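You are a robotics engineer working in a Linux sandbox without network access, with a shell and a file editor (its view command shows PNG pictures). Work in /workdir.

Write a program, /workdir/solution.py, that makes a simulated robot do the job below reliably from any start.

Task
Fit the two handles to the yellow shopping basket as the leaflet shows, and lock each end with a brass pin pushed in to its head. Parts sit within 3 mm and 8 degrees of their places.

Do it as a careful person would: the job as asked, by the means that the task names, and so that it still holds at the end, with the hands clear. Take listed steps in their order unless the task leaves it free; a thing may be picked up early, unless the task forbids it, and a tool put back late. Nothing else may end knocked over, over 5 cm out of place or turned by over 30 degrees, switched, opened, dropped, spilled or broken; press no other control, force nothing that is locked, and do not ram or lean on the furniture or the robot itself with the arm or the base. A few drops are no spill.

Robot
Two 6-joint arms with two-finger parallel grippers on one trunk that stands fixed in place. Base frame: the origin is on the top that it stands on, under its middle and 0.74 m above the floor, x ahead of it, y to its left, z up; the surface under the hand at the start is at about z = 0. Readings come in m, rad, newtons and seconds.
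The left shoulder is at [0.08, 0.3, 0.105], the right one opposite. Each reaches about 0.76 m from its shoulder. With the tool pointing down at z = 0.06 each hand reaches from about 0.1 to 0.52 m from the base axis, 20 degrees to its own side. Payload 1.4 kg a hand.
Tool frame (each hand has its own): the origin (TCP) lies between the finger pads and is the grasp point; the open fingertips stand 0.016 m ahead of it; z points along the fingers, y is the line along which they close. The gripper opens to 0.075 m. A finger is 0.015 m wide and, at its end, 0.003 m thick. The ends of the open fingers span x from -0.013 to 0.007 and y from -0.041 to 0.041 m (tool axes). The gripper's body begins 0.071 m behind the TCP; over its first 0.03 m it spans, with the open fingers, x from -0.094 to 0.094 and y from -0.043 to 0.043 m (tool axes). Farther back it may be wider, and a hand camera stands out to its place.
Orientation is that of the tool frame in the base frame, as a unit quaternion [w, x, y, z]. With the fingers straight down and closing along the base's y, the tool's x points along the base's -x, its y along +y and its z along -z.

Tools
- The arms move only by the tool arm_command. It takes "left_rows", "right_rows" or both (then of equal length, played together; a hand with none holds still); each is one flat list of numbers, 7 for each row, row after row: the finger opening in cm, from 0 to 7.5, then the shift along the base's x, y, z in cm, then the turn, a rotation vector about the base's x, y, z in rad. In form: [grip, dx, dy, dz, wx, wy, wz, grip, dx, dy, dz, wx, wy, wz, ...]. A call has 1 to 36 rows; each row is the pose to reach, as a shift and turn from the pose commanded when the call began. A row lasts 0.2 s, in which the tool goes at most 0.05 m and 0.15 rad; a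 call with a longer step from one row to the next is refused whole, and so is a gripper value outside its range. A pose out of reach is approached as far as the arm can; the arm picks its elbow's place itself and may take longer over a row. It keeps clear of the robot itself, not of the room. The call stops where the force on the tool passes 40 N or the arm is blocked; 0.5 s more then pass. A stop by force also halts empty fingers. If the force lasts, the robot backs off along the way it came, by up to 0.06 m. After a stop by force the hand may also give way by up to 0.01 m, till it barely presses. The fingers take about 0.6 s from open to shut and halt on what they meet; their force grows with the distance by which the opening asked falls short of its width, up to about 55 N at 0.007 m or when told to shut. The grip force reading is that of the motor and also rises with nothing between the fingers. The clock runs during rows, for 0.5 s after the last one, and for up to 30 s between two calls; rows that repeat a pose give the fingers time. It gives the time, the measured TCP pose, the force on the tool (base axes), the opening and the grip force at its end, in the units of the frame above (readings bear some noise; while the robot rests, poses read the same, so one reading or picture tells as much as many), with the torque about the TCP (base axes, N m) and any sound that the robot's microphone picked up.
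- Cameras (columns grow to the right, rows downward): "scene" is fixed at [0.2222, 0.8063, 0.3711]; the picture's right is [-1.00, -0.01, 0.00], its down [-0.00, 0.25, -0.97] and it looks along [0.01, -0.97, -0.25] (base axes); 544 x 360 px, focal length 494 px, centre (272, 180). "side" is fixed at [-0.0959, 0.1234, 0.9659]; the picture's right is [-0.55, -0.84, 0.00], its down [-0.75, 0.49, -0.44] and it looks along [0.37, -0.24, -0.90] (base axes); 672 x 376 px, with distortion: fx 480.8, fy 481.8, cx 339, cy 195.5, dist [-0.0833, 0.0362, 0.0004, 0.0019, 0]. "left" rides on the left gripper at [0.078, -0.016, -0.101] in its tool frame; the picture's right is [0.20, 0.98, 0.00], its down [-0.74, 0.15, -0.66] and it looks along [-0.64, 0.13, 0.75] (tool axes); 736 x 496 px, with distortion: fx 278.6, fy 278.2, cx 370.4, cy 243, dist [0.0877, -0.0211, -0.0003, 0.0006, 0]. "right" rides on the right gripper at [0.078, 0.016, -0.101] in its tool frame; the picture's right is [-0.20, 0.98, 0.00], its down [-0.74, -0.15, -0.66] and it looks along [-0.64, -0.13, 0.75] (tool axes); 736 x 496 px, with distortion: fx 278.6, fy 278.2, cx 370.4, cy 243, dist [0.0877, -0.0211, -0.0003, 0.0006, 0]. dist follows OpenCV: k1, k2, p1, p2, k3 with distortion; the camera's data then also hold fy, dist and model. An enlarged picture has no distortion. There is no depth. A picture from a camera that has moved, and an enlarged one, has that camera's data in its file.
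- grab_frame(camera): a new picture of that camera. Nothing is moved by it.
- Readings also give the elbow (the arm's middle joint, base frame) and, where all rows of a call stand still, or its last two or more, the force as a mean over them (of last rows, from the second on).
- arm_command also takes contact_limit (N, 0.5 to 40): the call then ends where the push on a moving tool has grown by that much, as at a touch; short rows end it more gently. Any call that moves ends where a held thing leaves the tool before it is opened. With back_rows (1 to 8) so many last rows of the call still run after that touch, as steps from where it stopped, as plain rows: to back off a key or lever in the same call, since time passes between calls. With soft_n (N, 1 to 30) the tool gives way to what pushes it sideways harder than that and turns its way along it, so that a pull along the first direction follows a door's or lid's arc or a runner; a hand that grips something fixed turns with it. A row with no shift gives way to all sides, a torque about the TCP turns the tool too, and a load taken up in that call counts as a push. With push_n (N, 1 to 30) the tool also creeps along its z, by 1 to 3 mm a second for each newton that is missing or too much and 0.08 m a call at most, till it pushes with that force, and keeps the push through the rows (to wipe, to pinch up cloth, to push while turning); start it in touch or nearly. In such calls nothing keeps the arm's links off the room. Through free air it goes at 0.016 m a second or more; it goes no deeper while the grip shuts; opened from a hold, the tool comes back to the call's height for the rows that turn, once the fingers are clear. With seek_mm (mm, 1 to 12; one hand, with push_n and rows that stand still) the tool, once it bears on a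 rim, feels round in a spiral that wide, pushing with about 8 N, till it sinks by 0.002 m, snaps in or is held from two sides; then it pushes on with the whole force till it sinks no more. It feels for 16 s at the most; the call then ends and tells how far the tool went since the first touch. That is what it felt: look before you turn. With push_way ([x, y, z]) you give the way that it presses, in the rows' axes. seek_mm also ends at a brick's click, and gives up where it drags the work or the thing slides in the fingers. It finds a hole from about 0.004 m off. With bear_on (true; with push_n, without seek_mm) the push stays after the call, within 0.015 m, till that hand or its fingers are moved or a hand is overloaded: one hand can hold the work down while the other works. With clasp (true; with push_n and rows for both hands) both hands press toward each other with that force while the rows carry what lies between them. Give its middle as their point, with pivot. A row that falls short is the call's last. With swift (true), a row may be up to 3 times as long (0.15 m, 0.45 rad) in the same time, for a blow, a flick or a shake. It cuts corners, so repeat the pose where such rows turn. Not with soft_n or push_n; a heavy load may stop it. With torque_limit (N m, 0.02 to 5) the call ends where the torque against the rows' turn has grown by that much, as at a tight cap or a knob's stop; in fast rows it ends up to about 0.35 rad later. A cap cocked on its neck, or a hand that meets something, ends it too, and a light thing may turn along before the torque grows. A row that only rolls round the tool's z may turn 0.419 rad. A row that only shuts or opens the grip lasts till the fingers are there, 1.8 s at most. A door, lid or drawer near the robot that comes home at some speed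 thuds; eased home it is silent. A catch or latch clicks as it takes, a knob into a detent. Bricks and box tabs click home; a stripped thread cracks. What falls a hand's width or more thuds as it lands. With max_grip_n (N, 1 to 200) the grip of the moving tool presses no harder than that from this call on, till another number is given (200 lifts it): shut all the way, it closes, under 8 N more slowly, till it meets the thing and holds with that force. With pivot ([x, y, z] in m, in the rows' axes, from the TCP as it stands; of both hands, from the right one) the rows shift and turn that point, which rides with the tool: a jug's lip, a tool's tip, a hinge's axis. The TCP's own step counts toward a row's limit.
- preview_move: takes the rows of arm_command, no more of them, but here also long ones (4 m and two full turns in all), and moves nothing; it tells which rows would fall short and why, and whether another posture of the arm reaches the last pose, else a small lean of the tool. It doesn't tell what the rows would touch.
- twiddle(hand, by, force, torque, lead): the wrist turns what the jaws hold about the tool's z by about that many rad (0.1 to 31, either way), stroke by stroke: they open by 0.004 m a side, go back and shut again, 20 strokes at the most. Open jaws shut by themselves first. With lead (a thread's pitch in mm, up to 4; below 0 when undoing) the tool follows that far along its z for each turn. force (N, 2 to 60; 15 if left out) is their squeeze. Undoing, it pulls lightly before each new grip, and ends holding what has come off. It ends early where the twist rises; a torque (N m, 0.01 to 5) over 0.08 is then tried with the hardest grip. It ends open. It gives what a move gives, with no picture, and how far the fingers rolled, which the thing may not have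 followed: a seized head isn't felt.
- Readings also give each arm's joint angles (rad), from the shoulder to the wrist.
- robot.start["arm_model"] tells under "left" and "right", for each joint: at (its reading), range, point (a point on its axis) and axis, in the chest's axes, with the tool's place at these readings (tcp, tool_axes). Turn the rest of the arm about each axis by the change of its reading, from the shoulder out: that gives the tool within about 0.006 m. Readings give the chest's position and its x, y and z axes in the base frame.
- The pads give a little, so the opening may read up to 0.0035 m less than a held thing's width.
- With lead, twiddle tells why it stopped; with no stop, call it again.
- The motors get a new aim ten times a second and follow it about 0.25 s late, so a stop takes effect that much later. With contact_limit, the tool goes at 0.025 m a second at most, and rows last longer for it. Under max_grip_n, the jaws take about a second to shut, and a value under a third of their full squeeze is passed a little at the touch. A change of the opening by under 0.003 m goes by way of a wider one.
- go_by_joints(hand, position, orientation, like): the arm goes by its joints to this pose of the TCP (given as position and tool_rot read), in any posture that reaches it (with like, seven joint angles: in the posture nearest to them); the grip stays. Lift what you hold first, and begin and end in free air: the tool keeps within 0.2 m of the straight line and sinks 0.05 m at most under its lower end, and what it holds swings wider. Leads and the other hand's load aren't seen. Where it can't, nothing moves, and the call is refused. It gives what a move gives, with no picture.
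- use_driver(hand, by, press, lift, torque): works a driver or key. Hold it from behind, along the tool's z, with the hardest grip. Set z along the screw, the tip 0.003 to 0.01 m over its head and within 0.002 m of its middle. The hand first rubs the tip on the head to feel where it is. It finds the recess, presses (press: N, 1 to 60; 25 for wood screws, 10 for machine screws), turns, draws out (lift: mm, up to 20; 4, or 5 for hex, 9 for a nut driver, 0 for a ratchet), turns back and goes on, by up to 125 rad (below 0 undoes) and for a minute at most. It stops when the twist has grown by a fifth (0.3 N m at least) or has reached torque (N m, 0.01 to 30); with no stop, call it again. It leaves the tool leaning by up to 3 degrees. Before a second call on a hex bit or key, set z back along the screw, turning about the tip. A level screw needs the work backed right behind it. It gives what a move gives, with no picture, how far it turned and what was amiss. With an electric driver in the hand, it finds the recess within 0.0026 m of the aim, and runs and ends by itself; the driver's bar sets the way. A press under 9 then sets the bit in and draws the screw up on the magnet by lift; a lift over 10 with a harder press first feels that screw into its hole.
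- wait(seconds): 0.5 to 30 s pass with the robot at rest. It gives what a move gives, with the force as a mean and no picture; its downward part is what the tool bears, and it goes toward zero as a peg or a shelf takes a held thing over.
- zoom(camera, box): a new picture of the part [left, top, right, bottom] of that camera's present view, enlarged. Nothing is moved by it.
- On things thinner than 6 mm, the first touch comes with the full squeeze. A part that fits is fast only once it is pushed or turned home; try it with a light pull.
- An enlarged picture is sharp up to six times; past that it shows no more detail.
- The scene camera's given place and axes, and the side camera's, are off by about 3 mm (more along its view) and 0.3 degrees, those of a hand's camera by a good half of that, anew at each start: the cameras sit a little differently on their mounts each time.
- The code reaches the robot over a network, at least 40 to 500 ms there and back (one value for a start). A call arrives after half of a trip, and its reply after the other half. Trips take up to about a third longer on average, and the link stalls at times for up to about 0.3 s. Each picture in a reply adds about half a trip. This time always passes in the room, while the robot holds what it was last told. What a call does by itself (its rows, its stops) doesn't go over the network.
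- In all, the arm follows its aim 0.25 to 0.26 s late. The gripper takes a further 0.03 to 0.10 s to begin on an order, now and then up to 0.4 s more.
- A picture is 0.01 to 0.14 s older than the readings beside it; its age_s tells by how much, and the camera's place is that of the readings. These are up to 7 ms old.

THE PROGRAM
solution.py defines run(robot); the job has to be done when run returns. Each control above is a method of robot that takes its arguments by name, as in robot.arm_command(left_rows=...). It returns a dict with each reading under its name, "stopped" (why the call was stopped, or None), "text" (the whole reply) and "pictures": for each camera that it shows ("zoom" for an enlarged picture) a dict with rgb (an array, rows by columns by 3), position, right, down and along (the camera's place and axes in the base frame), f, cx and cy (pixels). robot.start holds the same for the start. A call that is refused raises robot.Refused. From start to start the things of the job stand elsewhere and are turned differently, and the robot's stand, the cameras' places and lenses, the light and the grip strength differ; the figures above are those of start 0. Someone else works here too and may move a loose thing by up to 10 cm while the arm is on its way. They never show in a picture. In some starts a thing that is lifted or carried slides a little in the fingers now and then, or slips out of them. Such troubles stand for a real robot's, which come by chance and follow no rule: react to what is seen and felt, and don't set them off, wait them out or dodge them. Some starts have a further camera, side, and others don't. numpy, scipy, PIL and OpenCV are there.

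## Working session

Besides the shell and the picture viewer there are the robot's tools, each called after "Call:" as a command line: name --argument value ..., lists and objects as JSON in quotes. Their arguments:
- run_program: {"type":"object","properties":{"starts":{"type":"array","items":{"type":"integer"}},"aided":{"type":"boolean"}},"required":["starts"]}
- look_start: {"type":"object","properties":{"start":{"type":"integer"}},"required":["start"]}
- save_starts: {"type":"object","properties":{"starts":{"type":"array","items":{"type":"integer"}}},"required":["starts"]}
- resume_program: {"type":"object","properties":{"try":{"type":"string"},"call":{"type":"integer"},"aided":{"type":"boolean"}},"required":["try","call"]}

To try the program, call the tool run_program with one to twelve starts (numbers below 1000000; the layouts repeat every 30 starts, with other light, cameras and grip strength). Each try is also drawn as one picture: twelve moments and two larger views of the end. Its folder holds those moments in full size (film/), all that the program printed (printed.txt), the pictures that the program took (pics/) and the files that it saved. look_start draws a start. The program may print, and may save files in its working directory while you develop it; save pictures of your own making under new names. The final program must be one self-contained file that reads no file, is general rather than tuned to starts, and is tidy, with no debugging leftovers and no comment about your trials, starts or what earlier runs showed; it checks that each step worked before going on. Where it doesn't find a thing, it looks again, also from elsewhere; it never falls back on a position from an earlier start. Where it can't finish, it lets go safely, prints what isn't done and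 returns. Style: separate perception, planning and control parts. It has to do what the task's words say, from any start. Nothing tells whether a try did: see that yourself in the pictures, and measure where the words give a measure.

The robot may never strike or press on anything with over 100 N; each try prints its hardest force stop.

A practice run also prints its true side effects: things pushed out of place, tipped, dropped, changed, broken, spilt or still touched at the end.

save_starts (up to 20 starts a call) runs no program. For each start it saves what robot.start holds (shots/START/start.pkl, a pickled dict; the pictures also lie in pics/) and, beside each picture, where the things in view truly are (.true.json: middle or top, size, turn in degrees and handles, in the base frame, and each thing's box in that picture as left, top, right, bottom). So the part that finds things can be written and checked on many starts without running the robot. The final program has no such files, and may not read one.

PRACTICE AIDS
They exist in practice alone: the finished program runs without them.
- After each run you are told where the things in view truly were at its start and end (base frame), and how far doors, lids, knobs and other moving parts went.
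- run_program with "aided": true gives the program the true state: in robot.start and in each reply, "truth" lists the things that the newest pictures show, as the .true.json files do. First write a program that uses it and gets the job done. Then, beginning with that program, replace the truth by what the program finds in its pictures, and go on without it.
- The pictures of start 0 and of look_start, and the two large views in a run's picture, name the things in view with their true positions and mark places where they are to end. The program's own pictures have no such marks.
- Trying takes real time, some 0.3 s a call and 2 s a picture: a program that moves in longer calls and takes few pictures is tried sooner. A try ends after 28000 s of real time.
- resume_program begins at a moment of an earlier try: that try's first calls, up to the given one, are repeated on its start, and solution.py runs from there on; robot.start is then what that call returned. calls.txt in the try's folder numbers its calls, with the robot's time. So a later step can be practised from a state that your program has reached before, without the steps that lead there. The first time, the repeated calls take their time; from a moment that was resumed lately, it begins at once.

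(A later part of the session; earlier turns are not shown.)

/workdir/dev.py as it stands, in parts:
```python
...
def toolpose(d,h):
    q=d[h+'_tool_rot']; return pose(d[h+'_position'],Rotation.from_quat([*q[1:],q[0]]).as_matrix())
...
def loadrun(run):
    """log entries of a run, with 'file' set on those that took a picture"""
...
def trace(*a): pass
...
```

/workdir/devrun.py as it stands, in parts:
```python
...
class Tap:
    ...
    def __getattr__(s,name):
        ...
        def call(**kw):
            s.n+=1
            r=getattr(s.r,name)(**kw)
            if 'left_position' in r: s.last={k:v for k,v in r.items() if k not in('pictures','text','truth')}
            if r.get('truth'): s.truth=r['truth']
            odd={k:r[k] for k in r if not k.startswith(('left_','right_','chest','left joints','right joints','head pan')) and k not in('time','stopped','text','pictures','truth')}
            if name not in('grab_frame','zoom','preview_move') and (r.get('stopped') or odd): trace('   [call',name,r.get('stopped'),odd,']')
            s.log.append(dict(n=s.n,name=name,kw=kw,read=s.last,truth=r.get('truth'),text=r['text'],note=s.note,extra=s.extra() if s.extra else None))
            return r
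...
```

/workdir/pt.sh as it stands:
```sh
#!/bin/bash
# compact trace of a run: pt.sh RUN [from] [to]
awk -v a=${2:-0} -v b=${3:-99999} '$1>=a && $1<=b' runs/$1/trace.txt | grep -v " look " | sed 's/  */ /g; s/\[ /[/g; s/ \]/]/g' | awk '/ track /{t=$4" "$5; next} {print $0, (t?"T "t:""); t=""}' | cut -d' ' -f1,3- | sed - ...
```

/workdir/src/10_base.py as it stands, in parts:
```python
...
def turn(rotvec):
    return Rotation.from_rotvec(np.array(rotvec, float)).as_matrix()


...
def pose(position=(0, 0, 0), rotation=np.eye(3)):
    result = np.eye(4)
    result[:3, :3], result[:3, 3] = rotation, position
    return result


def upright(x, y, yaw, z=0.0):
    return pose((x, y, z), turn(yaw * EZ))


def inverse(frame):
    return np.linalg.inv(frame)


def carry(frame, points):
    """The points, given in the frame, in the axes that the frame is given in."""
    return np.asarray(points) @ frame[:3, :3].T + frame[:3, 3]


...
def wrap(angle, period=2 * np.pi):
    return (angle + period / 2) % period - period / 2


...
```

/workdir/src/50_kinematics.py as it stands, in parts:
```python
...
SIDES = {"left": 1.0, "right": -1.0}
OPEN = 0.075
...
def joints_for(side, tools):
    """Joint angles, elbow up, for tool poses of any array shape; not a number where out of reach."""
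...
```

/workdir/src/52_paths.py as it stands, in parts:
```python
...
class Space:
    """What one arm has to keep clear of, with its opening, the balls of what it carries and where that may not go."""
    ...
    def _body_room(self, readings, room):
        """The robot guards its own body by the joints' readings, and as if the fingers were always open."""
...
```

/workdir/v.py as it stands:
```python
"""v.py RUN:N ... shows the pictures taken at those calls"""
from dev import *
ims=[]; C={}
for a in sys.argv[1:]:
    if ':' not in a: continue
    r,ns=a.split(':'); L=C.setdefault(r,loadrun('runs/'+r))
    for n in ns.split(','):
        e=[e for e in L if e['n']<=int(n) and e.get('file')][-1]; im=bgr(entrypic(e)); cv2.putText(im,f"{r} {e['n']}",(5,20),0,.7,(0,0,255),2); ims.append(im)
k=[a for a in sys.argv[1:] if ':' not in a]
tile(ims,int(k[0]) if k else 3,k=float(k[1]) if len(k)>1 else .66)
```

View /workdir/tmp/a.png

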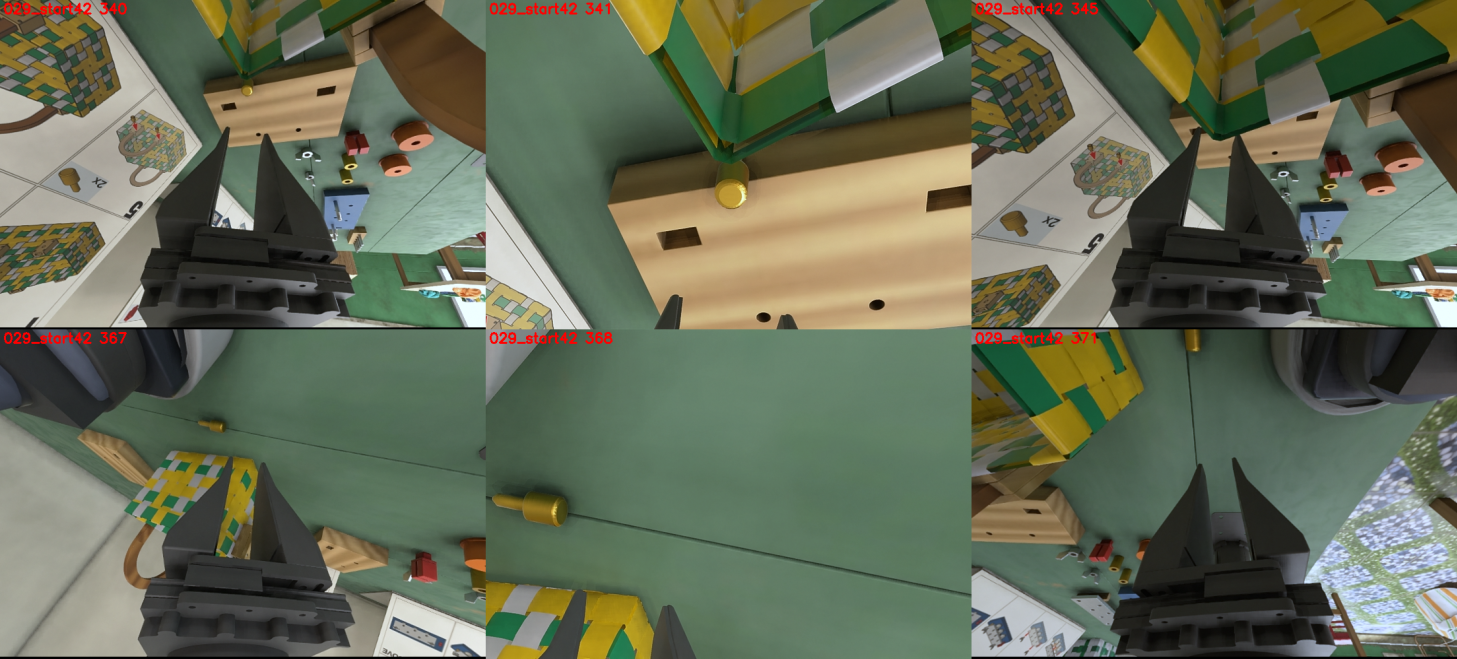

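```bash
cd /workdir && for s in 48 51 40; do echo == $s; W=260 ./pt.sh 029_start$s | grep -E "STEP|TROUBLE|REPLAN|call" | tail -22; done
```

```text
== 48
312 STEP shift_pin 1.0 room -1.0 [0.4 -0. 11.5 -178.5 0. 23.5] penalty 0.0076 0.007 
343 STEP insert_pin -1.0 room 0.0181 [-7.1 0. 11.3 179. -0. 18.8] penalty 0.0006 0.007 
393 STEP shift_pin 1.0 room -1.0 [8.3 -4.4 11.3 -119.3 -119.3 -15.7] penalty 0.0073 0.003 
398 [call arm_command None {'left hand out of reach, approached as far as the arm can': "row 3 (row 3: the arm would meet the robot's body; short by 0.007 m and 0.0 rad)"}] 
398 TROUBLE the left arm was stopped: out of reach 
399 [call arm_command None {'left hand out of reach, approached as far as the arm can': "row 1 (row 1: the arm would meet the robot's body; short by 0.005 m and 0.0 rad)"}] 
441 STEP shift_pin 1.0 room -1.0 [8.3 -4.4 11.3 -119.3 -119.3 -15.7] penalty 0.0073 0.003 
445 [call arm_command None {'left hand out of reach, approached as far as the arm can': "row 3 (row 3: the arm would meet the robot's body; short by 0.006 m and 0.0 rad)"}] 
445 TROUBLE the left arm was stopped: out of reach 
487 STEP shift_pin 1.0 room -1.0 [8.3 -4.4 11.3 -119.3 -119.3 -15.7] penalty 0.0073 0.003 
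491 [call arm_command None {'left hand out of reach, approached as far as the arm can': "row 3 (row 3: the arm would meet the robot's body; short by 0.006 m and 0.0 rad)"}] 
491 TROUBLE the left arm was stopped: out of reach 
535 STEP shift_pin 1.0 room -1.0 [8.3 -4.4 11.3 -119.3 -119.3 -15.7] penalty 0.0073 0.003 
539 [call arm_command None {'left hand out of reach, approached as far as the arm can': "row 3 (row 3: the arm would meet the robot's body; short by 0.005 m and 0.0 rad)"}] 
539 TROUBLE the left arm was stopped: out of reach 
585 STEP shift_pin 1.0 room -1.0 [8.3 -4.4 11.3 -119.3 -119.3 -15.7] penalty 0.0073 0.003 
589 [call arm_command None {'left hand out of reach, approached as far as the arm can': "row 3 (row 3: the arm would meet the robot's body; short by 0.009 m and 0.0 rad)"}] 
589 TROUBLE the left arm was stopped: out of reach 
590 [call arm_command None {'left hand out of reach, approached as far as the arm can': "row 1 (row 1: the arm would meet the robot's body; short by 0.007 m and 0.0 rad)"}] 
637 STEP shift_pin 1.0 room -1.0 [8.3 -4.4 11.3 -119.3 -119.3 -15.7] penalty 0.0073 0.003 
641 [call arm_command None {'left hand out of reach, approached as far as the arm can': "row 2 (row 2: the arm would meet the robot's body; short by 0.008 m and 0.0 rad)"}] 
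641 TROUBLE the left arm was stopped: out of reach 
== 51
751 [call arm_command None {'stops so far': '1, the hardest at 40 N'}] 
754 [call arm_command None {'stops so far': '1, the hardest at 40 N'}] 
755 [call arm_command None {'stops so far': '1, the hardest at 40 N'}] 
758 [call arm_command None {'stops so far': '1, the hardest at 40 N'}] 
759 [call arm_command None {'stops so far': '1, the hardest at 40 N'}] 
760 [call arm_command None {'stops so far': '1, the hardest at 40 N'}] 
761 [call arm_command None {'left hand out of reach, approached as far as the arm can': "row 1 (row 1: the arm would meet the robot's body; short by 0.003 m and 0.0 rad)", 'stops so far': '1, the hardest at 40 N'}] 
762 [call arm_command None {'left hand out of reach, approached as far as the arm can': "row 1 (row 1: the arm would meet the robot's body; short by 0.003 m and 0.0 rad)", 'stops so far': '1, the hardest at 40 N'}] 
763 [call arm_command None {'stops so far': '1, the hardest at 40 N'}] 
764 [call arm_command None {'stops so far': '1, the hardest at 40 N'}] 
765 [call arm_command None {'left hand out of reach, approached as far as the arm can': "row 1 (row 1: the arm would meet the robot's body; short by 0.005 m and 0.017 rad)", 'stops so far': '1, the hardest at 40 N'}] 
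766 [call arm_command None {'left hand out of reach, approached as far as the arm can': "row 1 (row 1: the arm would meet the robot's body; short by 0.004 m and 0.0 rad)", 'stops so far': '1, the hardest at 40 N'}] 
767 [call arm_command None {'left hand out of reach, approached as far as the arm can': "row 1 (row 1: the arm would meet the robot's body; short by 0.004 m and 0.0 rad)", 'stops so far': '1, the hardest at 40 N'}] 
768 [call arm_command None {'left hand out of reach, approached as far as the arm can': "row 1 (row 1: the arm would meet the robot's body; short by 0.004 m and 0.0 rad)", 'stops so far': '1, the hardest at 40 N'}] 
769 [call arm_command None {'left hand out of reach, approached as far as the arm can': "row 1 (row 1: the arm would meet the robot's body; short by 0.005 m and 0.0 rad)", 'stops so far': '1, the hardest at 40 N'}] 
770 [call arm_command None {'left hand out of reach, approached as far as the arm can': "row 1 (row 1: the arm would meet the robot's body; short by 0.004 m and 0.0 rad)", 'stops so far': '1, the hardest at 40 N'}] 
771 [call arm_command None {'stops so far': '1, the hardest at 40 N'}] 
772 [call arm_command None {'stops so far': '1, the hardest at 40 N'}] 
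773 [call arm_command None {'left hand out of reach, approached as far as the arm can': "row 1 (row 1: the arm would meet the robot's body; short by 0.007 m and 0.035 rad)", 'stops so far': '1, the hardest at 40 N'}] 
773 TROUBLE the left arm was stopped: out of reach 
774 [call arm_command None {'stops so far': '1, the hardest at 40 N'}] 
775 [call arm_command None {'stops so far': '1, the hardest at 40 N'}] 
== 40
56 STEP seat_handle -1.0 room 0.014 [27.1 0. 101.9 0. 155. 0.] penalty 0.0068 0.007 
101 STEP seat_handle 1.0 room 0.022 [-21.2 0. 110.4 0. 155. 0.] penalty 0.0012 0.007 
150 STEP insert_pin -1.0 room 0.0155 [-3.8 2.3 12.8 170. -0. 0.] penalty 0.0021 0.007 
200 STEP -1.0 room 0.015 [-12.4 0. 13.5 180. -0. 0.] penalty 0.0 0.007 
227 STEP -1.0 room 0.015 [-12.4 0. 13.5 180. -0. 0.] penalty 0.0 0.007 
246 STEP -1.0 room 0.0148 [-12.4 0. 13.5 180. -0. 0.] penalty 0.0 0.007 
280 STEP -1.0 room 0.0125 [-15.1 0. 12.3 179.3 -0. 15.7] penalty 0.0 0.007 
302 STEP insert_pin 1.0 room 0.0079 [-0.1 -0. 11.4 -178.9 0. 20.4] penalty 0.0007 0.007 
385 [call arm_command None {'left hand out of reach, approached as far as the arm can': "row 2 (row 2: the arm would meet the robot's body; short by 0.003 m and 0.017 rad)"}] 
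387 [call arm_command None {'left hand out of reach, approached as far as the arm can': "row 1 (row 1: the arm would meet the robot's body; short by 0.003 m and 0.017 rad)"}] 
391 [call arm_command None {'left hand out of reach, approached as far as the arm can': "row 1 (row 1: the arm would meet the robot's body; short by 0.013 m and 0.052 rad)"}] 
391 TROUBLE the left arm was stopped: out of reach 
393 [call arm_command None {'left hand out of reach, approached as far as the arm can': "row 1 (row 1: the arm would meet the robot's body; short by 0.008 m and 0.0 rad)"}] 
454 STEP slide_basket -1.0 room -1.0 [-105. 5.6 95.9 116.4 116.4 -20.5] penalty 0.0008 0.007 
464 STEP shift_pin -1.0 room -1.0 [8.3 -4.4 11.3 -119.3 -119.3 -15.7] penalty 0.0073 0.007 
496 STEP insert_pin -1.0 room 0.0148 [-7.1 0. 11.3 179. -0. 18.8] penalty 0.0006 0.007 
548 STEP insert_pin 1.0 room 0.019 [-7.1 0. 11.3 179. -0. 18.8] penalty 0.0006 0.007 
603 STEP 1.0 room 0.015 [-15.1 0. 12.3 179.3 -0. 15.7] penalty 0.0 0.007 
627 STEP insert_pin -1.0 room 0.0137 [-3.8 0. 10.6 180. -0. 0.] penalty 0.003 0.007 
```

```bash
cd /workdir && sed -i "s/ and k not in('time','stopped','text','pictures','truth')/ and k not in('time','stopped','text','pictures','truth','stops so far')/" devrun.py; sed -i 's/| grep -v " look " |/| grep -v " look " | grep -v "None {.stops so far" |/' pt.sh; W=230 ./pt.sh 029_start51 | grep -E "STEP|TROUBLE|REPLAN|call" | grep -v "would meet"; W=200 ./pt.sh 029_start51 222 242;  W=200 ./pt.sh 029_start51 440 456
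```

```text
62 STEP seat_handle -1.0 room 0.022 [-21.2 0. 110.4 0. 155. 0.] penalty 0.0012 0.007 
116 STEP seat_handle -1.0 room 0.0172 [-17. -0. 113. -169.2 0. -61.6] penalty 0.0024 0.007 
164 STEP insert_pin -1.0 room 0.0161 [-3.8 0. 10.6 180. -0. 0.] penalty 0.0 0.007 
216 STEP insert_pin 1.0 room 0.0128 [-0.1 -0. 11.4 -178.9 0. 20.4] penalty 0.0007 0.007 
240 [call arm_command stopped in row 14 (left hand): the held thing left the tool; the commanded pose is now the measured one {'heard': 'thud', 'stopped in row 14 (left hand)': 'the held thing left the tool; the commanded pose is 
240 TROUBLE the left arm was stopped: stopped in row 14 (left hand): the held thing left the tool; the commanded pose is now the measured one 
287 STEP insert_pin -1.0 room 0.0125 [-8.7 2.4 13.6 -3.8 146.5 -12.8] penalty 0.0069 0.007 
296 TROUBLE a pin is no longer where it was 
351 STEP shift_pin -1.0 room -1.0 [8.3 0.2 10.6 127.3 -127.3 -0.] penalty 0.007 0.007 
380 STEP insert_pin -1.0 room 0.0203 [-7.1 2.4 13.5 169.1 1.6 17.8] penalty 0.0028 0.007 
431 STEP shift_pin 1.0 room -1.0 [-7.9 0. 11.3 178.5 -0. 23.5] penalty 0.0076 0.003 
455 [call arm_command stopped in row 1 (left hand): the force on the tool passed its limit at 40 N (the readings are from after the stop); the commanded pose is now the measured one {'stops so far': '1, the hardest at 40 N', 'stop
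455 TROUBLE the fingers did not get a proper hold 
503 STEP slide_basket 1.0 room -1.0 [105. -5.6 95.9 -116.4 116.4 20.5] penalty 0.0008 0.007 
514 STEP shift_pin -1.0 room -1.0 [8.3 -4.4 11.3 -119.3 -119.3 -15.7] penalty 0.0073 0.007 
548 STEP insert_pin 1.0 room 0.0132 [-8. 0. 11.3 0. 152. 0.] penalty 0.0015 0.007 
594 STEP 1.0 room 0.0108 [-19.2 0. 8.9 0. 150. 0.] penalty 0.0 0.007 
615 STEP shift_pin 1.0 room -1.0 [-7.9 2.4 13.6 168.6 1.9 22.2] penalty 0.0029 0.003 
637 TROUBLE the left arm was stopped: out of reach 
687 STEP shift_pin 1.0 room -1.0 [-7.9 2.4 13.6 168.6 1.9 22.2] penalty 0.0029 0.003 
701 TROUBLE the left arm was stopped: out of reach 
750 STEP shift_pin 1.0 room -1.0 [-7.9 2.4 13.6 168.6 1.9 22.2] penalty 0.0029 0.003 
773 TROUBLE the left arm was stopped: out of reach 
225 pin 0.99 104 [468.7 191.6 7.7 0.1 0.1 -87.4] 
234 down rise -2.2 lag 5.7 [2. 0.3 0.1] [0. -0.8 3.6] 
235 gap 0.0095 of 0.0108 
239 held 1.00 41 [2.1 0.4 1. -0. 1.9 -0.1] 
240 [call arm_command stopped in row 14 (left hand): the held thing left the tool; the commanded pose is now the measured one {'heard': 'thud', 'stopped in row 14 (left hand)': 'the held thing left th
240 TROUBLE the left arm was stopped: stopped in row 14 (left hand): the held thing left the tool; the commanded pose is now the measured one 
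443 down rise 4.0 lag 4.1 [1.5 -2.1 8.8] [-1.5 -5.3 24.8] 
448 down rise 4.0 lag 4.5 [2.5 -1.7 7.8] [-0.7 -4.4 32.1] 
453 down rise 4.0 lag 4.7 [1.9 -1.2 7.8] [1.7 -1. 32.2] 
454 gap 0.0001 of 0.0108 
455 [call arm_command stopped in row 1 (left hand): the force on the tool passed its limit at 40 N (the readings are from after the stop); the commanded pose is now the measured one {'stops so far': '
455 TROUBLE the fingers did not get a proper hold 
```

```bash
cd /workdir && W=200 ./pt.sh 029_start33 | grep -E "STEP|TROUBLE|REPLAN|call"; W=200 ./pt.sh 029_start33 690 755
```

```text
61 STEP seat_handle 1.0 room 0.022 [-21.2 0. 110.4 0. 155. 0.] penalty 0.0012 0.007 
106 STEP seat_handle -1.0 room 0.022 [-36.4 0. 100.7 0. 140. 0.] penalty 0.0016 0.007 
159 STEP insert_pin 1.0 room 0.0191 [-7.1 -2.4 13.9 -169.1 1.6 -17.8] penalty 0.0058 0.007 
162 REPLAN a pin lies elsewhere 
162 STEP insert_pin 1.0 room 0.0129 [-8. 0. 11.3 0. 152. 0.] penalty 0.0015 0.007 
170 TROUBLE a pin is no longer where it was 
222 STEP insert_pin -1.0 room 0.007 [-0.1 2.4 13.6 169. -1.7 -19.3] penalty 0.0028 0.007 
246 TROUBLE the pin does not show between the fingers 
308 STEP insert_pin 1.0 room 0.0131 [-3.8 2.3 12.8 170. -0. 0.] penalty 0.0021 0.007 
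357 STEP shift_pin -1.0 room -1.0 [17.2 0. 10.6 0. 180. 0.] penalty 0.005 0.007 
389 STEP insert_pin 1.0 room 0.0147 [-8.7 2.3 13.2 -3.8 146.5 -12.8] penalty 0.0039 0.007 
445 STEP 1.0 room 0.015 [-18.6 0. 9.7 175.7 -0. 39.] penalty 0.0 0.007 
454 TROUBLE the basket is not in sight 
506 STEP 1.0 room 0.014 [-20.7 0. 7. 0. 142. 0.] penalty 0.0 0.007 
528 STEP insert_pin -1.0 room 0.0071 [-7.1 -2.4 13.9 -169.1 1.6 -17.8] penalty 0.0058 0.007 
578 STEP slide_basket -1.0 room -1.0 [105. -25.6 95.9 -116.4 116.4 20.5] penalty 0.0028 0.007 
588 STEP slide_basket 1.0 room -1.0 [-105. 5.6 95.9 116.4 116.4 -20.5] penalty 0.0008 0.007 
600 STEP shift_pin 1.0 room -1.0 [8.3 -4.4 11.3 -119.3 -119.3 -15.7] penalty 0.0073 0.007 
629 STEP insert_pin -1.0 room 0.0128 [-8. 0. 11.3 0. 152. 0.] penalty 0.0015 0.007 
686 STEP -1.0 room 0.015 [-21.7 0. 5.3 0. 135. 0.] penalty 0.0 0.007 
722 STEP -1.0 room 0.0141 [-18.6 0. 9.7 175.7 -0. 39.] penalty 0.0 0.007 
752 TROUBLE a pin is not in its hole 
806 TROUBLE a pin was not found 
852 TROUBLE a pin was not found 
691 line up [-3.9 -0.6 0.3] [((-49, -89, 89), 93), ((-50, 88, 89), 93), ((52, -98, 87), 102)] 
695 line up [-0.4 0.3 -3.2] [((-49, -89, 89), 93), ((-50, 88, 89), 93), ((52, -98, 87), 102)] 
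699 line up [0.7 0.1 1.6] [((-49, -89, 89), 93), ((-50, 88, 89), 93), ((52, -98, 87), 102)] 
703 line up [0.3 0.3 -0.5] [((-49, -89, 89), 93), ((-50, 88, 89), 93), ((52, -98, 87), 102)] 
708 advance 7.5 [-9.3 0.1 0.3 0.4 -0.1 -0.2] gave 1.5 [-2.1 0. 0.] [((-48, -89, 89), 93), ((-51, 89, 89), 93), ((52, -98, 87), 102)] 
710 advance 6.8 [-8.2 1.4 -0.3 0.4 -0.3 -0.8] gave 1.4 [1. -0.5 0.4] [((-50, -89, 89), 93), ((-50, 89, 89), 93), ((51, -99, 87), 102)] 
712 advance 5.7 [-5.2 2. -1.2 0.5 0.1 -0.] gave -0.4 [-1.7 0.4 1.5] [((-50, -89, 89), 93), ((-50, 88, 89), 93), ((51, -99, 87), 102)] 
714 advance 2.7 [-3.8 2. -1.4 0.4 -0.2 -0.7] gave 1.7 [0. -1.3 0.5] [((-51, -88, 89), 93), ((-50, 89, 89), 93), ((51, -99, 87), 103)] 
716 advance 1.3 [-2.5 2.1 -1.4 0.5 -0.2 -1.] gave 0.5 [-4. -0.8 0.4] [((-50, -88, 89), 93), ((-49, 89, 89), 93), ((52, -98, 87), 103)] 
718 advance -0.0 [0.1 2.6 -0.3 0. -0.3 -0.8] gave 0.8 [-1.8 -0.2 -0.4] [((-50, -88, 89), 93), ((-50, 89, 89), 93), ((52, -99, 87), 103)] 
722 head 0.91 48 [-10.3 -3.3 -3.1 -0.7 -9.4 8.2] eye [-0.0003 0.034 0.1663] [((-50, -88, 89), 93), ((-50, 89, 89), 93), ((52, -99, 87), 103)] 
722 STEP -1.0 room 0.0141 [-18.6 0. 9.7 175.7 -0. 39.] penalty 0.0 0.007 
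726 line up [-3.7 0.5 -0.9] [((-50, -88, 89), 93), ((-50, 89, 89), 93), ((52, -99, 87), 103)] 
729 line up [-0.2 0.5 0.3] [((-50, -88, 89), 93), ((-50, 89, 89), 93), ((52, -99, 87), 103)] 
734 advance 7.8 [-9.2 -0.1 -0.6 0.6 0.2 -0.8] gave 1.6 [-0.3 0. -0.1] [((-50, -89, 89), 93), ((-50, 89, 89), 93), ((52, -99, 86), 104)] 
736 advance 6.7 [-8.2 -1.7 0.5 0. 0. -0.2] gave -0.0 [-0.4 0.1 0.6] [((-50, -89, 89), 93), ((-50, 89, 89), 93), ((52, -99, 86), 103)] 
738 advance 5.7 [-5.3 0.2 0.7 -0. 0. -0.1] gave 0.5 [0.8 0.3 0.5] [((-50, -88, 89), 93), ((-50, 89, 89), 93), ((52, -99, 86), 105)] 
740 advance 2.8 [-2.5 1.6 0.2 0. -0. -0.1] gave 0.5 [0.3 -0.1 0.4] [((-50, -88, 89), 93), ((-51, 89, 89), 93), ((52, -99, 86), 106)] 
742 advance -0.0 [0.1 3.4 -0.8 0.3 0. -0.] gave 0.1 [-1.6 0.2 0.4] [((-49, -88, 89), 93), ((-50, 89, 89), 93), ((53, -98, 86), 106)] 
746 head 0.25 13 [2.2 0.9 -0.2 -0. -1.8 1.2] eye [-0.0424 -0.0097 0.1872] [((-49, -88, 89), 93), ((-50, 89, 89), 93), ((53, -99, 86), 105)] 
749 head 0.24 12 [2.4 1.1 -0. -0. -2. 0.4] eye [-0.0409 -0.053 0.1982] [((-49, -88, 89), 93), ((-50, 89, 89), 93), ((53, -99, 86), 105)] 
752 head 0.25 13 [2.3 0.5 -0.1 -0. -2. 1.6] eye [-0.0361 -0.0491 0.1651] [((-49, -88, 89), 93), ((-50, 89, 89), 93), ((53, -99, 86), 105)] 
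752 TROUBLE a pin is not in its hole 
```

```bash
cd /workdir && W=200 ./pt.sh 029_start33 629 686 | cut -c1-170; python v.py 029_start33:686,703,718,722,742,746 3 .66
```

```text
629 pin 0.82 98 [188.3 -186.2 9.8 -0.3 0.2 125.1] 
629 STEP insert_pin -1.0 room 0.0128 [-8. 0. 11.3 0. 152. 0.] penalty 0.0015 0.007 
633 pin 0.95 96 [184.2 -181.6 5.1 0.2 -0.1 125.3] 
636 pin 0.90 82 [184.6 -182. 6.2 0.1 -0.1 125.2] 
643 down rise -2.0 lag 4.2 [-2.7 -0.9 0.] [0.2 -0.8 4.4] 
649 down rise -1.9 lag 3.8 [0.2 -0.5 0.] [-0.8 -1.7 5.6] 
650 gap 0.0095 of 0.0108 
654 held 0.95 20 [0.3 0.6 0.7 -0. -2.3 0.1] 
659 line up [-3. 0.6 -0.6] [((-50, -88, 89), 93), ((-51, 89, 89), 93), ((49, -114, 90), 89)] 
663 line up [-0.1 -0.4 -0.2] [((-50, -88, 89), 93), ((-51, 89, 89), 93), ((50, -111, 90), 89)] 
666 advance 15.1 [-15.7 -0.1 -0.3 -0. 0.1 -0.3] gave 0.6 [-0.9 -1.4 -0.8] [((-50, -88, 89), 93), ((-51, 89, 89), 93), ((50, -107, 90), 89)] 
669 advance 11.2 [-11. -0. -0.8 -0.1 0.2 -0.3] gave 0.0 [-3.6 -2.1 -1.6] [((-50, -88, 89), 93), ((-51, 89, 89), 93), ((49, -102, 90), 89)] 
672 advance 6.5 [-8.7 0.5 -0.6 -0.1 0.2 -0.6] gave 2.5 [0.2 -0.8 -0.9] [((-49, -89, 89), 93), ((-51, 88, 89), 93), ((50, -100, 90), 89)] 
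675 advance 4.2 [-7.4 0.7 -0.8 -0.1 -0.1 -1.3] gave 2.9 [-0.9 -0.4 -1.] [((-50, -88, 89), 93), ((-50, 89, 89), 93), ((49, -98, 90), 89)] 
678 advance 2.9 [-6.4 -0.1 -0.6 -0.2 -0.2 -0.5] gave 3.2 [4.5 0.5 1.4] [((-49, -88, 89), 93), ((-51, 89, 89), 93), ((50, -97, 89), 89)] 
683 ODD right 0.95 69 chi 52.2 [263.7 31.2 1.5 0.5 0.1 -0.2] 
685 ODD right 0.95 69 chi 51.9 [263.8 31.2 1.6 0.5 0.1 -0.2] 
686 head 1.00 53 [-10. -2.2 -3.5 -0.6 -11.5 6.7] eye [0.0037 -0.0175 0.167] [((-49, -89, 89), 93), ((-50, 88, 89), 93), ((52, -98, 87), 102)] 
686 STEP -1.0 room 0.015 [-21.7 0. 5.3 0. 135. 0.] penalty 0.0 0.007 
```

View /workdir/tmp/a.png

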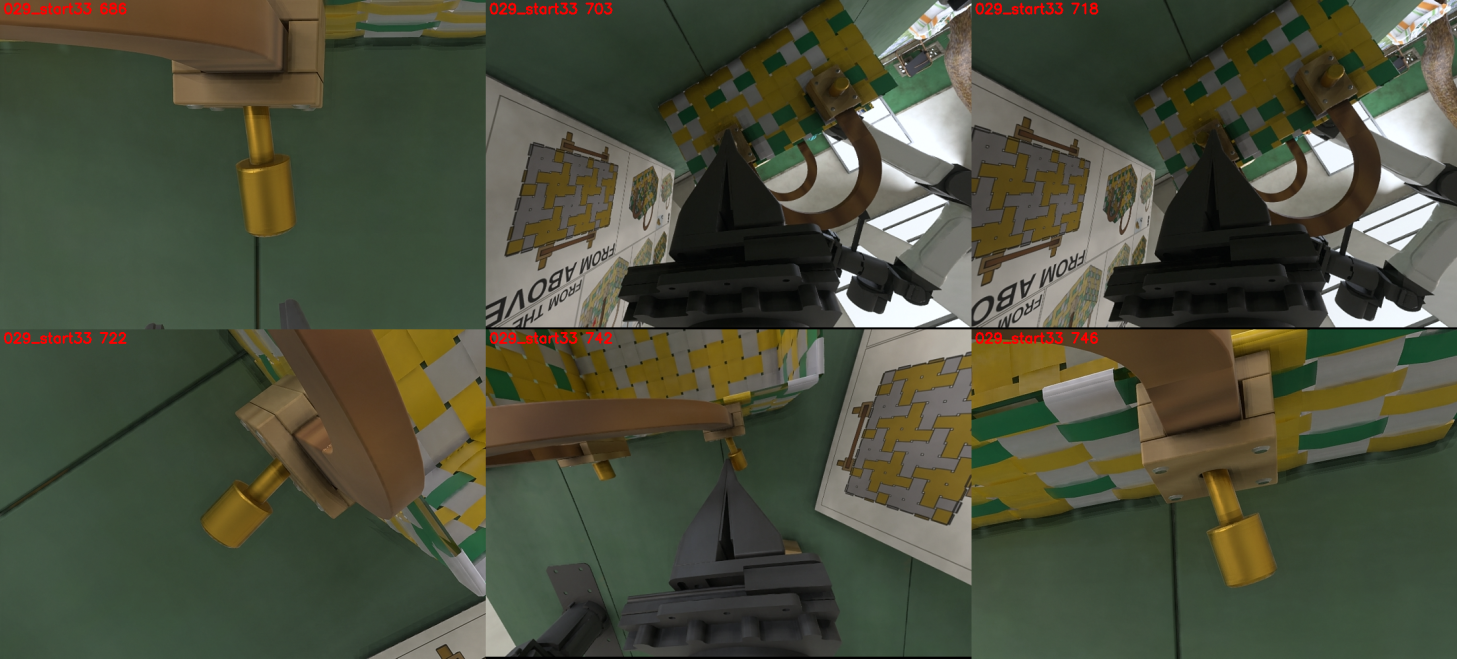

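```bash
cd /workdir && cat > tmp/press.py <<'E'
import glob,re,sys
n=0;one=0
for f in sorted(glob.glob('runs/02[569]*/trace.txt')+glob.glob('runs/0[3-9]*/trace.txt')):
    if len(sys.argv)>1 and not f.split('/')[1].startswith(sys.argv[1]): continue
    seq=[];last=None;want=False
    def flush():
        global n,one
        if seq:
            n+=1; one+=len(seq)==2
            if len(seq)>2: print(f.split('/')[1],n0,' '.join(seq))
    for l in open(f):
        w=l.replace('[',' ').replace(']',' ').split()
        if len(w)<4: continue
        if w[2]=='STEP':
            if w[3]=='insert_pin': flush(); seq=[]; n0=w[0]; mode='i'
            elif w[3] in('1.0','-1.0'): seq.append('P'); mode='p'
            else: mode=None
        if w[2]=='advance': last=-float(w[4]); want=True
        if w[2]=='head' and want:
            if mode=='i': seq.append('%.1f>'%last)
            seq.append('%.1f(%.0f,%.0f)'%(-float(w[5]),float(w[6]),float(w[7]))); want=False
    flush()
print(n,one)
E
python tmp/press.py
```

```text
025_start13 220 2.5> 2.4(-0,-1) 0.5(-0,-0)
025_start13 324 2.0> 1.6(-0,-0) 0.4(0,-0)
025_start14 277 6.0> 5.9(0,-1) 3.6(1,-1) 1.1(1,-0)
025_start16 379 4.0> 3.9(-1,-1) 0.2(0,-0) 0.7(0,-1)
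025_start8 198 4.5> 3.1(1,-1) 0.6(1,-1)
025_start9 538 1.9> 1.6(-0,-0) 0.2(0,-1)
026_start11 186 4.7> 5.6(1,-1) P 2.4(1,-1) P 0.4(1,-0)
026_start11 291 3.1> 2.2(-0,-0) P 0.4(-0,-1)
026_start19 223 2.1> 3.0(0,-1) P 0.1(-0,-1)
026_start19 400 1.9> 1.8(-0,-0) P 0.5(0,-0)
026_start20 213 1.9> 2.7(-0,-1) P 0.5(0,-1)
026_start20 435 7.6> 7.8(0,-3) P 1.5(-1,-0)
026_start21 234 4.0> 4.4(-0,-1) P 0.3(0,-0)
026_start21 338 1.2> 1.6(-1,-1) P 0.4(0,-1)
026_start22 381 3.9> 4.0(-0,-1) P 0.2(0,-0)
026_start23 218 3.5> 3.5(-0,-1) P 0.2(0,-0)
026_start23 485 0.4> 0.3(0,-0) P 0.8(-0,-0)
026_start24 233 6.5> 6.6(0,-1) P 5.5(1,-1) P 0.6(1,-0)
026_start25 166 3.6> 3.8(-0,-1) P 0.4(-0,-0)
026_start25 425 1.5> 1.9(1,-1) P 0.4(1,-1)
026_start27 167 6.5> 5.1(-0,-2) P 0.4(-0,-1)
026_start27 296 2.0> 2.4(-0,-0) P 0.2(0,-1)
026_start29 269 2.5> 3.1(-1,-1) P 0.5(-0,-0)
029_start30 227 1.1> 3.0(-0,-0) P 0.4(-0,-1)
029_start33 389 2.0> 2.2(-0,-1) P P 0.2(0,-0)
029_start33 629 6.4> 10.0(-2,-4) P 10.3(-3,-3) P -2.2(1,-0)
029_start35 407 1.8> 2.0(0,-1) P 0.4(-0,-0)
029_start36 426 2.0> 2.9(-0,-1) P 0.5(-0,-1)
029_start40 150 10.0> 9.6(0,-2) P 8.2(1,-2) P 6.8(1,-1) P 5.0(1,-1) P 1.2(0,-1)
029_start40 548 5.6> 5.4(0,-1) P -0.4(0,-0)
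029_start41 178 10.8> 10.5(2,-3) P 10.3(2,-3) P 10.4(3,-3) P 10.1(3,-3) P 10.0(3,-3) P 9.8(3,-3) P 9.8(4,-2) P 10.5(3,-2) P 9.7(3,-2) P 9.8(3,-1) P -0.0(0,-0)
029_start41 916 1.5> 2.1(-0,-0) P 0.7(-0,-0)
029_start42 165 7.4> 7.4(-1,-2) P 3.5(1,-1) P 1.7(0,-0)
029_start44 263 1.9> 2.4(0,-0) P 0.4(0,-0)
029_start49 398 2.7> 3.3(-0,-1) P 0.4(0,-0)
029_start51 548 2.4> 3.0(0,-0) P 0.6(0,-0)
117 81
```

```bash
cd /workdir && W=150 ./pt.sh 029_start41 160 290 | cut -c1-150; python - <<'E'
from dev import *
for r,ns in (('029_start41',(178,215,260,400)),('029_start33',(629,686)),('029_start40',(150,200,300)),('026_start27',(495,551))):
  L=loadrun('runs/'+r)
  for n in ns:
    B=[];H=[]
    for e in L[n-12:n+12]:
        t=e['truth'] or []; b=[x for x in t if x['name']=='shopping basket']
        if b:
            F=inverse(upright(*b[0]['centre'][:2],wrap(np.radians(b[0]['yaw']+90),np.pi)))
            H=[((carry(F,x['centre'])*1e3).round(1).tolist(),x['tilt'],round(wrap(x['yaw']-b[0]['yaw'],180))) for x in t if x['name']=='basket handle'] or H
    print(r,n,H)
E
python v.py 029_start41:222,250,285,320,355,420 3 .66
```

```text
160 handle 0.76 83 [-0.2 0.2 0.3 0. 0.1 -0.] 
160 guide [-0.3 1. 16.8 -0.3 0.2 17.] [0.2 4. 2.2] [((0, 81, 133), 0), ((1, -81, 150), 0)] 
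165 handle 0.74 75 [0.4 -0.1 0.5 0. 0.1 -0.] 
165 guide [-0.5 0.8 5.8 -0.5 0.1 6.2] [0.9 0.7 0.8] [((0, 81, 133), 0), ((0, -81, 139), 1)] 
169 handle 0.74 70 [0.2 -0.2 0.2 0. 0.1 0.] 
169 guide [-0.3 1.2 -0. -0.3 0.4 0.2] [0.8 0.7 1.6] [((0, 81, 133), 0), ((1, -81, 133), 1)] 
172 handle 0.76 69 [-0.6 0.7 -0.4 0.2 0.3 -0.5] 
172 eased -0.0001 [((0, 81, 133), 0), ((1, -81, 133), 0)] 
178 handle 0.96 85 [-0.6 -0.3 -0.3 -0.2 0.6 -0.2] 
178 seated 0.0002 [((0, 81, 133), 0), ((1, -81, 133), 0)] 
178 STEP insert_pin -1.0 room 0.0128 [-0.1 -0. 11.4 -178.9 0. 20.4] penalty 0.0007 0.007 
182 pin 1.00 102 [339.2 -336. 7.3 0.1 0. -148.5] 
187 pin 1.00 105 [339.4 -336.1 7.6 0.1 0. -148.4] 
193 down rise -0.7 lag 3.0 [0.8 0.1 0.] [-0.5 0.2 3.] 
194 gap 0.0095 of 0.0108 
198 held 1.00 40 [0.9 0.2 -0.1 -0. 0.2 0.1] 
203 line up [-2.6 -0.9 -0.5] [((-51, 110, 87), 91)] 
205 line up [0.2 -0.6 -0.2] [((-50, 107, 87), 91)] 
208 advance 15.1 [-16.2 -0.6 -0.7 0.5 -0.2 0.4] gave 0.6 [-0.5 2.4 -0.2] [((-50, 105, 87), 91)] 
211 advance 11.7 [-14.7 0.4 0.3 0.4 0.1 -0.2] gave 2.0 [0.4 4.9 1.9] [((-49, 103, 89), 90)] 
214 advance 10.2 [-14.2 1.2 0.6 0.6 -0.3 -1.2] gave 3.9 [0. 1.5 1.5] [((-49, 102, 89), 90)] 
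217 advance 9.7 [-12. 0.9 0.7 0.5 0.2 -0.5] gave 1.4 [-0.4 1.6 2.1] [((-50, 100, 89), 91)] 
220 advance 7.5 [-11.3 1. -2.6 0.7 -0.7 -1.3] gave 4.8 [0.1 2.2 1.4] [((-48, 100, 87), 98)] 
223 advance 6.8 [-10.8 0.9 -2.3 0. -0.8 -0.8] gave 4.3 [0.1 5.4 1.] [((-49, 99, 87), 99)] 
228 head 1.00 53 [-10.5 1.8 -3.1 0.4 -9.4 -4.3] eye [0.0147 -0.0869 0.1703] [((-49, 99, 87), 102)] 
228 STEP -1.0 room 0.015 [-12.4 0. 13.5 180. -0. 0.] penalty 0.0 0.007 
230 no basket 0.00 0 
232 line up [-1.8 -1.3 -3.8] [((-49, 99, 87), 102)] 
236 line up [-0.6 0.4 1.4] [((-49, 99, 87), 102)] 
240 line up [0.3 -0.9 -1.] [((-49, 99, 87), 102)] 
244 line up [0.6 -0.6 -0.5] [((-49, 99, 87), 102)] 
248 advance 8.0 [-12.9 -0.4 -0.9 0.2 -0.3 -0.2] gave 4.6 [0.4 5.8 0.8] [((-48, 98, 87), 102)] 
250 advance 10.4 [-12.9 0. -1. 0.2 -0.4 -0.4] gave 2.2 [0.2 2. 1.2] [((-48, 98, 87), 102)] 
252 advance 10.4 [-12.9 1. -0.2 0.3 -0.7 -0.8] gave 1.8 [-0.1 1.9 -0.5] [((-48, 99, 87), 101)] 
256 head 1.00 53 [-10.3 2.5 -2.7 0.5 -8.8 -5.8] eye [0.0077 -0.0869 0.1598] [((-48, 99, 87), 101)] 
256 STEP -1.0 room 0.015 [-12.4 0. 13.5 180. -0. 0.] penalty 0.0 0.007 
258 no basket 0.00 0 
260 line up [-0.8 -1.5 -2.1] [((-48, 99, 87), 101)] 
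263 line up [-0.1 -0.5 -0.2] [((-48, 99, 87), 101)] 
268 advance 7.8 [-12.7 -0.3 -0.8 0.1 -0.3 -0.6] gave 5.6 [0. 3.2 0.4] [((-48, 99, 87), 101)] 
270 advance 10.2 [-12.7 0.9 -0.6 0.1 -0.4 -0.8] gave 1.7 [0.6 2.5 0.6] [((-48, 98, 87), 101)] 
272 advance 10.2 [-12.6 2.1 -0.4 -0.1 -0.3 -0.5] gave 2.3 [0. -2.8 -2.4] [((-49, 99, 87), 101)] 
276 head 1.00 53 [-10.4 3.2 -3.4 0.8 -10.2 -9.4] eye [0.0061 0.0098 0.1467] [((-49, 99, 87), 101)] 
276 STEP -1.0 room 0.015 [-12.4 0. 13.5 180. -0. 0.] penalty 0.0 0.007 
278 no basket 0.00 0 
280 line up [-0.9 -2. -2.9] [((-49, 99, 87), 101)] 
284 line up [0. 0.4 -0.] [((-49, 99, 87), 101)] 
289 advance 7.9 [-12.6 0.8 -0.8 0.1 -0.1 -0.8] gave 3.1 [0.8 6.4 0.9] [((-48, 99, 87), 101)] 
029_start41 178 [([0.2, 80.6, 133.0], 0, 0), ([0.9, -81.5, 133.0], 0, 0)]
029_start41 215 [([-0.2, 80.1, 133.0], 0, 0), ([0.2, -81.1, 133.0], 0, 0)]
029_start41 260 [([0.0, 81.0, 133.0], 0, 0), ([1.0, -80.0, 133.0], 0, 0)]
029_start41 400 [([-0.2, 81.1, 133.0], 0, 0), ([0.2, -81.1, 133.0], 0, 0)]
029_start33 629 [([0.6, 80.0, 133.0], 0, 0), ([-0.6, -81.0, 133.0], 0, 0)]
029_start33 686 [([0.6, 80.0, 133.0], 0, 0), ([-0.6, -81.0, 133.0], 0, 0)]
029_start40 150 [([0.6, 80.2, 133.0], 0, 0), ([-0.7, -81.2, 133.0], 0, 0)]
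029_start40 200 [([0.5, 81.4, 133.0], 0, -1), ([-1.4, -80.3, 133.0], 0, 0)]
029_start40 300 [([-0.6, 80.6, 133.0], 0, 0), ([-0.3, -80.4, 133.0], 0, 0)]
026_start27 495 [([0.8, 80.2, 133.0], 0, 0), ([1.2, -81.0, 133.0], 0, 0)]
026_start27 551 [([-0.7, 81.2, 133.0], 0, 0), ([-0.3, -81.2, 133.0], 0, 0)]
```

View /workdir/tmp/a.png

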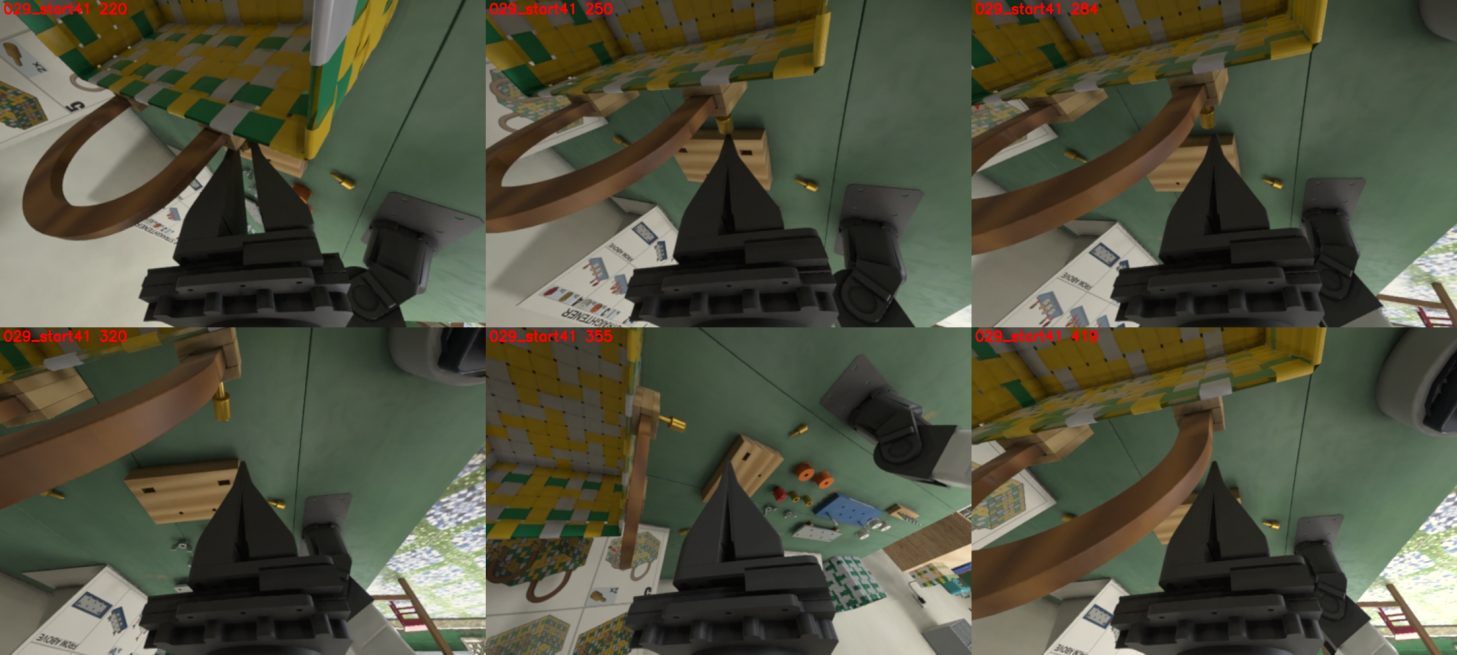

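```bash
cd /workdir && cat src/50_kinematics.py | sed -n 1,112p; cat > tmp/blk.py <<'E'
from dev import *
def body(side,T):
    j=joints_for(side,T); S=Space(side,[],[],OPEN); return S._body_room(j[None],np.full(1,.05))[0]
for r in sys.argv[1:]:
    L=loadrun('runs/'+r)
    for p,e in zip(L,L[1:]):
        if e['name']=='arm_command' and "would meet" in e['text']:
            h='left' if 'left_rows' in e['kw'] else 'right'; side=SIDES[h]; T0=toolpose(p['read'],h); T1=toolpose(e['read'],h)
            rows=np.reshape(e['kw'][h+'_rows'],(-1,7)); Ts=[pose(T0[:3,3]+x[1:4]/100,turn(x[4:])@T0[:3,:3]) for x in rows]
            import re; m=re.search(r'row (\d+): the arm would meet[^)]*',e['text'])
            print(r,e['n'],m.group(0)[:7],m.group(0)[-28:],'rooms',[round(body(side,T)*1e3) for T in Ts][-6:],'end',round(body(side,T1)*1e3),(T1[:3,3]*1e3).round(),'z',T1[:3,2].round(2),'y',T1[:3,1].round(2))
E
PYTHONPATH=. python tmp/blk.py 029_start48 029_start40 029_start51 | awk 'NR<14 || NR%4==0'
```

```text
# =============================================================================
# Planning: the arms' geometry
# =============================================================================

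SIDES = {"left": 1.0, "right": -1.0}
OPEN = 0.075
# Joints: azimuth, shoulder, elbow, wrist pitch, wrist lean, roll.
JOINT_LOW = np.array([-2.0, -1.536, 0.56, -1.536, -1.536, -2.059])
JOINT_HIGH = np.array([2.0, 2.059, 3.054, 1.536, 1.536, 2.059])
UPPER_ARM, FOREARM, WRIST_DROP = 0.264, np.array([0.245, 0, 0.06]), 0.074
WRIST_TO_TCP = np.array([0.044, 0, 0.1662])
FINGERS_DOWN = np.diag([-1.0, 1.0, -1.0])
JOINT_OFFSETS = np.array([(0, 0, 0), (0.02, 0, 0.105), (0, 0, UPPER_ARM), FOREARM, (0, 0, -WRIST_DROP), (0, 0, 0)])
JOINT_AXES = (2, 1, 1, 1, 0, 2)
JOINT_ZEROS = np.array([0, 0, np.pi / 2, np.pi / 2, 0, 0])


def arm_base(side):
    return np.array([0.06, 0.3 * side, 0.0])


def rest_joints(side):
    return np.array([0.15 * side, -0.5, 1.55, 1.3, 0, 0])


def link_frames(side, joints):
    """Frames of the six links and of the tool, for joint angles of any array shape."""
    angles = np.asarray(joints) - JOINT_ZEROS
    frame = np.broadcast_to(pose(arm_base(side)), (*angles.shape[:-1], 4, 4))
    frames = []
    for index, axis in enumerate(JOINT_AXES):
        step = np.tile(pose(JOINT_OFFSETS[index]), (*angles.shape[:-1], 1, 1))
        a, b = (axis + 1) % 3, (axis + 2) % 3
        step[..., a, a] = step[..., b, b] = np.cos(angles[..., index])
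        step[..., b, a] = np.sin(angles[..., index])
        step[..., a, b] = -step[..., b, a]
        frame = frame @ step
        frames.append(frame)
    return [*frames, frame @ pose(FINGERS_DOWN @ WRIST_TO_TCP, FINGERS_DOWN)]


def tool_frame(side, joints):
    return link_frames(side, joints)[-1]


def joints_for(side, tools):
    """Joint angles, elbow up, for tool poses of any array shape; not a number where out of reach."""
    wrist = tools[..., :3, 3] - tools[..., :3, :3] @ WRIST_TO_TCP - arm_base(side)
    azimuth = np.arctan2(wrist[..., 1], wrist[..., 0])
    rows = tools[..., :3, :3] @ FINGERS_DOWN
    cos, sin = np.cos(azimuth)[..., None], np.sin(azimuth)[..., None]
    ahead, aside = cos * rows[..., 0, :] + sin * rows[..., 1, :], cos * rows[..., 1, :] - sin * rows[..., 0, :]
    lean = -np.arcsin(np.clip(aside[..., 2], -1, 1))
    pitch, roll = np.arctan2(ahead[..., 2], rows[..., 2, 2]), np.arctan2(aside[..., 0], aside[..., 1])
    out = length(wrist[..., :2]) - JOINT_OFFSETS[1, 0] + WRIST_DROP * np.sin(pitch)
    up = wrist[..., 2] - JOINT_OFFSETS[1, 2] + WRIST_DROP * np.cos(pitch)
    span = np.hypot(out, up)
    spread = (UPPER_ARM ** 2 + span ** 2 - FOREARM @ FOREARM) / (2 * UPPER_ARM * span)
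    shoulder = np.arctan2(out, up) - np.arccos(np.where(np.abs(spread) < 0.99, spread, np.nan))
    rise = np.arctan2(up - UPPER_ARM * np.cos(shoulder), out - UPPER_ARM * np.sin(shoulder))
    elbow = np.arctan2(FOREARM[2], FOREARM[0]) - rise - shoulder + np.pi / 2
    return np.stack([azimuth, shoulder, elbow, pitch + np.pi - shoulder - elbow, lean, roll], -1)


def joint_room(joints):
    """The smallest distance of any joint from its end; below zero where out of reach."""
    return np.nan_to_num(np.minimum(joints - JOINT_LOW, JOINT_HIGH - joints).min(-1), nan=-1.0)


def hull_points(pieces, spacing):
    """Points along all lines between the corners of each convex piece, thinned to about the spacing."""
    blend = np.linspace(0, 1, 21)[:, None, None, None]
    cloud = np.concatenate([(blend * piece[:, None] + (1 - blend) * piece).reshape(-1, 3) for piece in pieces])
    kept, gaps = [], np.full(len(cloud), np.inf)
    for point in np.concatenate(pieces):
        if len(kept) == 0 or length(np.array(kept) - point).min() > 2 * MM:
            kept.append(point)
            gaps = np.minimum(gaps, length(cloud - point))
    while gaps.max() > spacing:
        kept.append(cloud[gaps.argmax()])
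        gaps = np.minimum(gaps, length(cloud - kept[-1]))
    return np.array(kept)


def beads(start, end, count, radius):
    return np.c_[np.linspace(start, end, count), np.full(count, radius)]


FINGER_POINTS = np.r_[hull_points(FINGER_PIECES[:1], 6 * MM), hull_points([*FINGER_PIECES[1:], CARRIAGE], 14 * MM)]
PALM_POINTS = hull_points([PALM], 18 * MM)
# Balls (x, y, z, radius) that fill each link, by the link's index.
LINK_BALLS = {1: beads((0, 0, 0.03), (0, 0, UPPER_ARM), 6, 0.042),
              2: beads((0.04, 0, 0.06), FOREARM, 6, 0.037),
              3: np.r_[beads((0.035, 0, -0.025), (0.055, 0, -0.074), 2, 0.035), beads((0.07, 0, -0.074), 0, 1, 0.033)]}


def hand_balls(side, gap, palm=True):
    """Balls that make up the hand, in tool axes: fingers first."""
    finger = FINGER_POINTS + gap / 2 * EY
    points = np.r_[finger, finger * (1, -1, 1), PALM_POINTS[:palm * len(PALM_POINTS)]]
    camera = (0.086, -0.0176 * side, -0.11)
    return np.r_[np.c_[points, np.zeros(len(points))],
                 beads((-0.044, 0, -0.11), (-0.044, 0, -0.185), 4, 0.032), beads((-0.08, 0, -0.105), 0, 1, 0.022),
                 beads((-0.005, 0, -0.11), camera, 9, 0.007), beads(camera, 0, 1, 0.019)]


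def placed(frames, balls):
    """Balls given in the frames (N, 4, 4), in base axes: (N, M, 4)."""
    centres = balls[:, :3] @ frames[:, :3, :3].transpose(0, 2, 1) + frames[:, None, :3, 3]
    return np.concatenate([centres, np.broadcast_to(balls[:, 3:], (*centres.shape[:2], 1))], -1)
Traceback (most recent call last):
  File "/workdir/tmp/blk.py", line 1, in <module>
    from dev import *
  File "/workdir/dev.py", line 2, in <module>
    for f in sorted(glob.glob('/workdir/src/*.py')): exec(compile(open(f).read(),f,'exec'))
                                                     ~~~~^^^^^^^^^^^^^^^^^^^^^^^^^^^^^^^^^^
  File "/workdir/src/10_base.py", line 8, in <module>
    import cv2
ModuleNotFoundError: No module named 'cv2'
```

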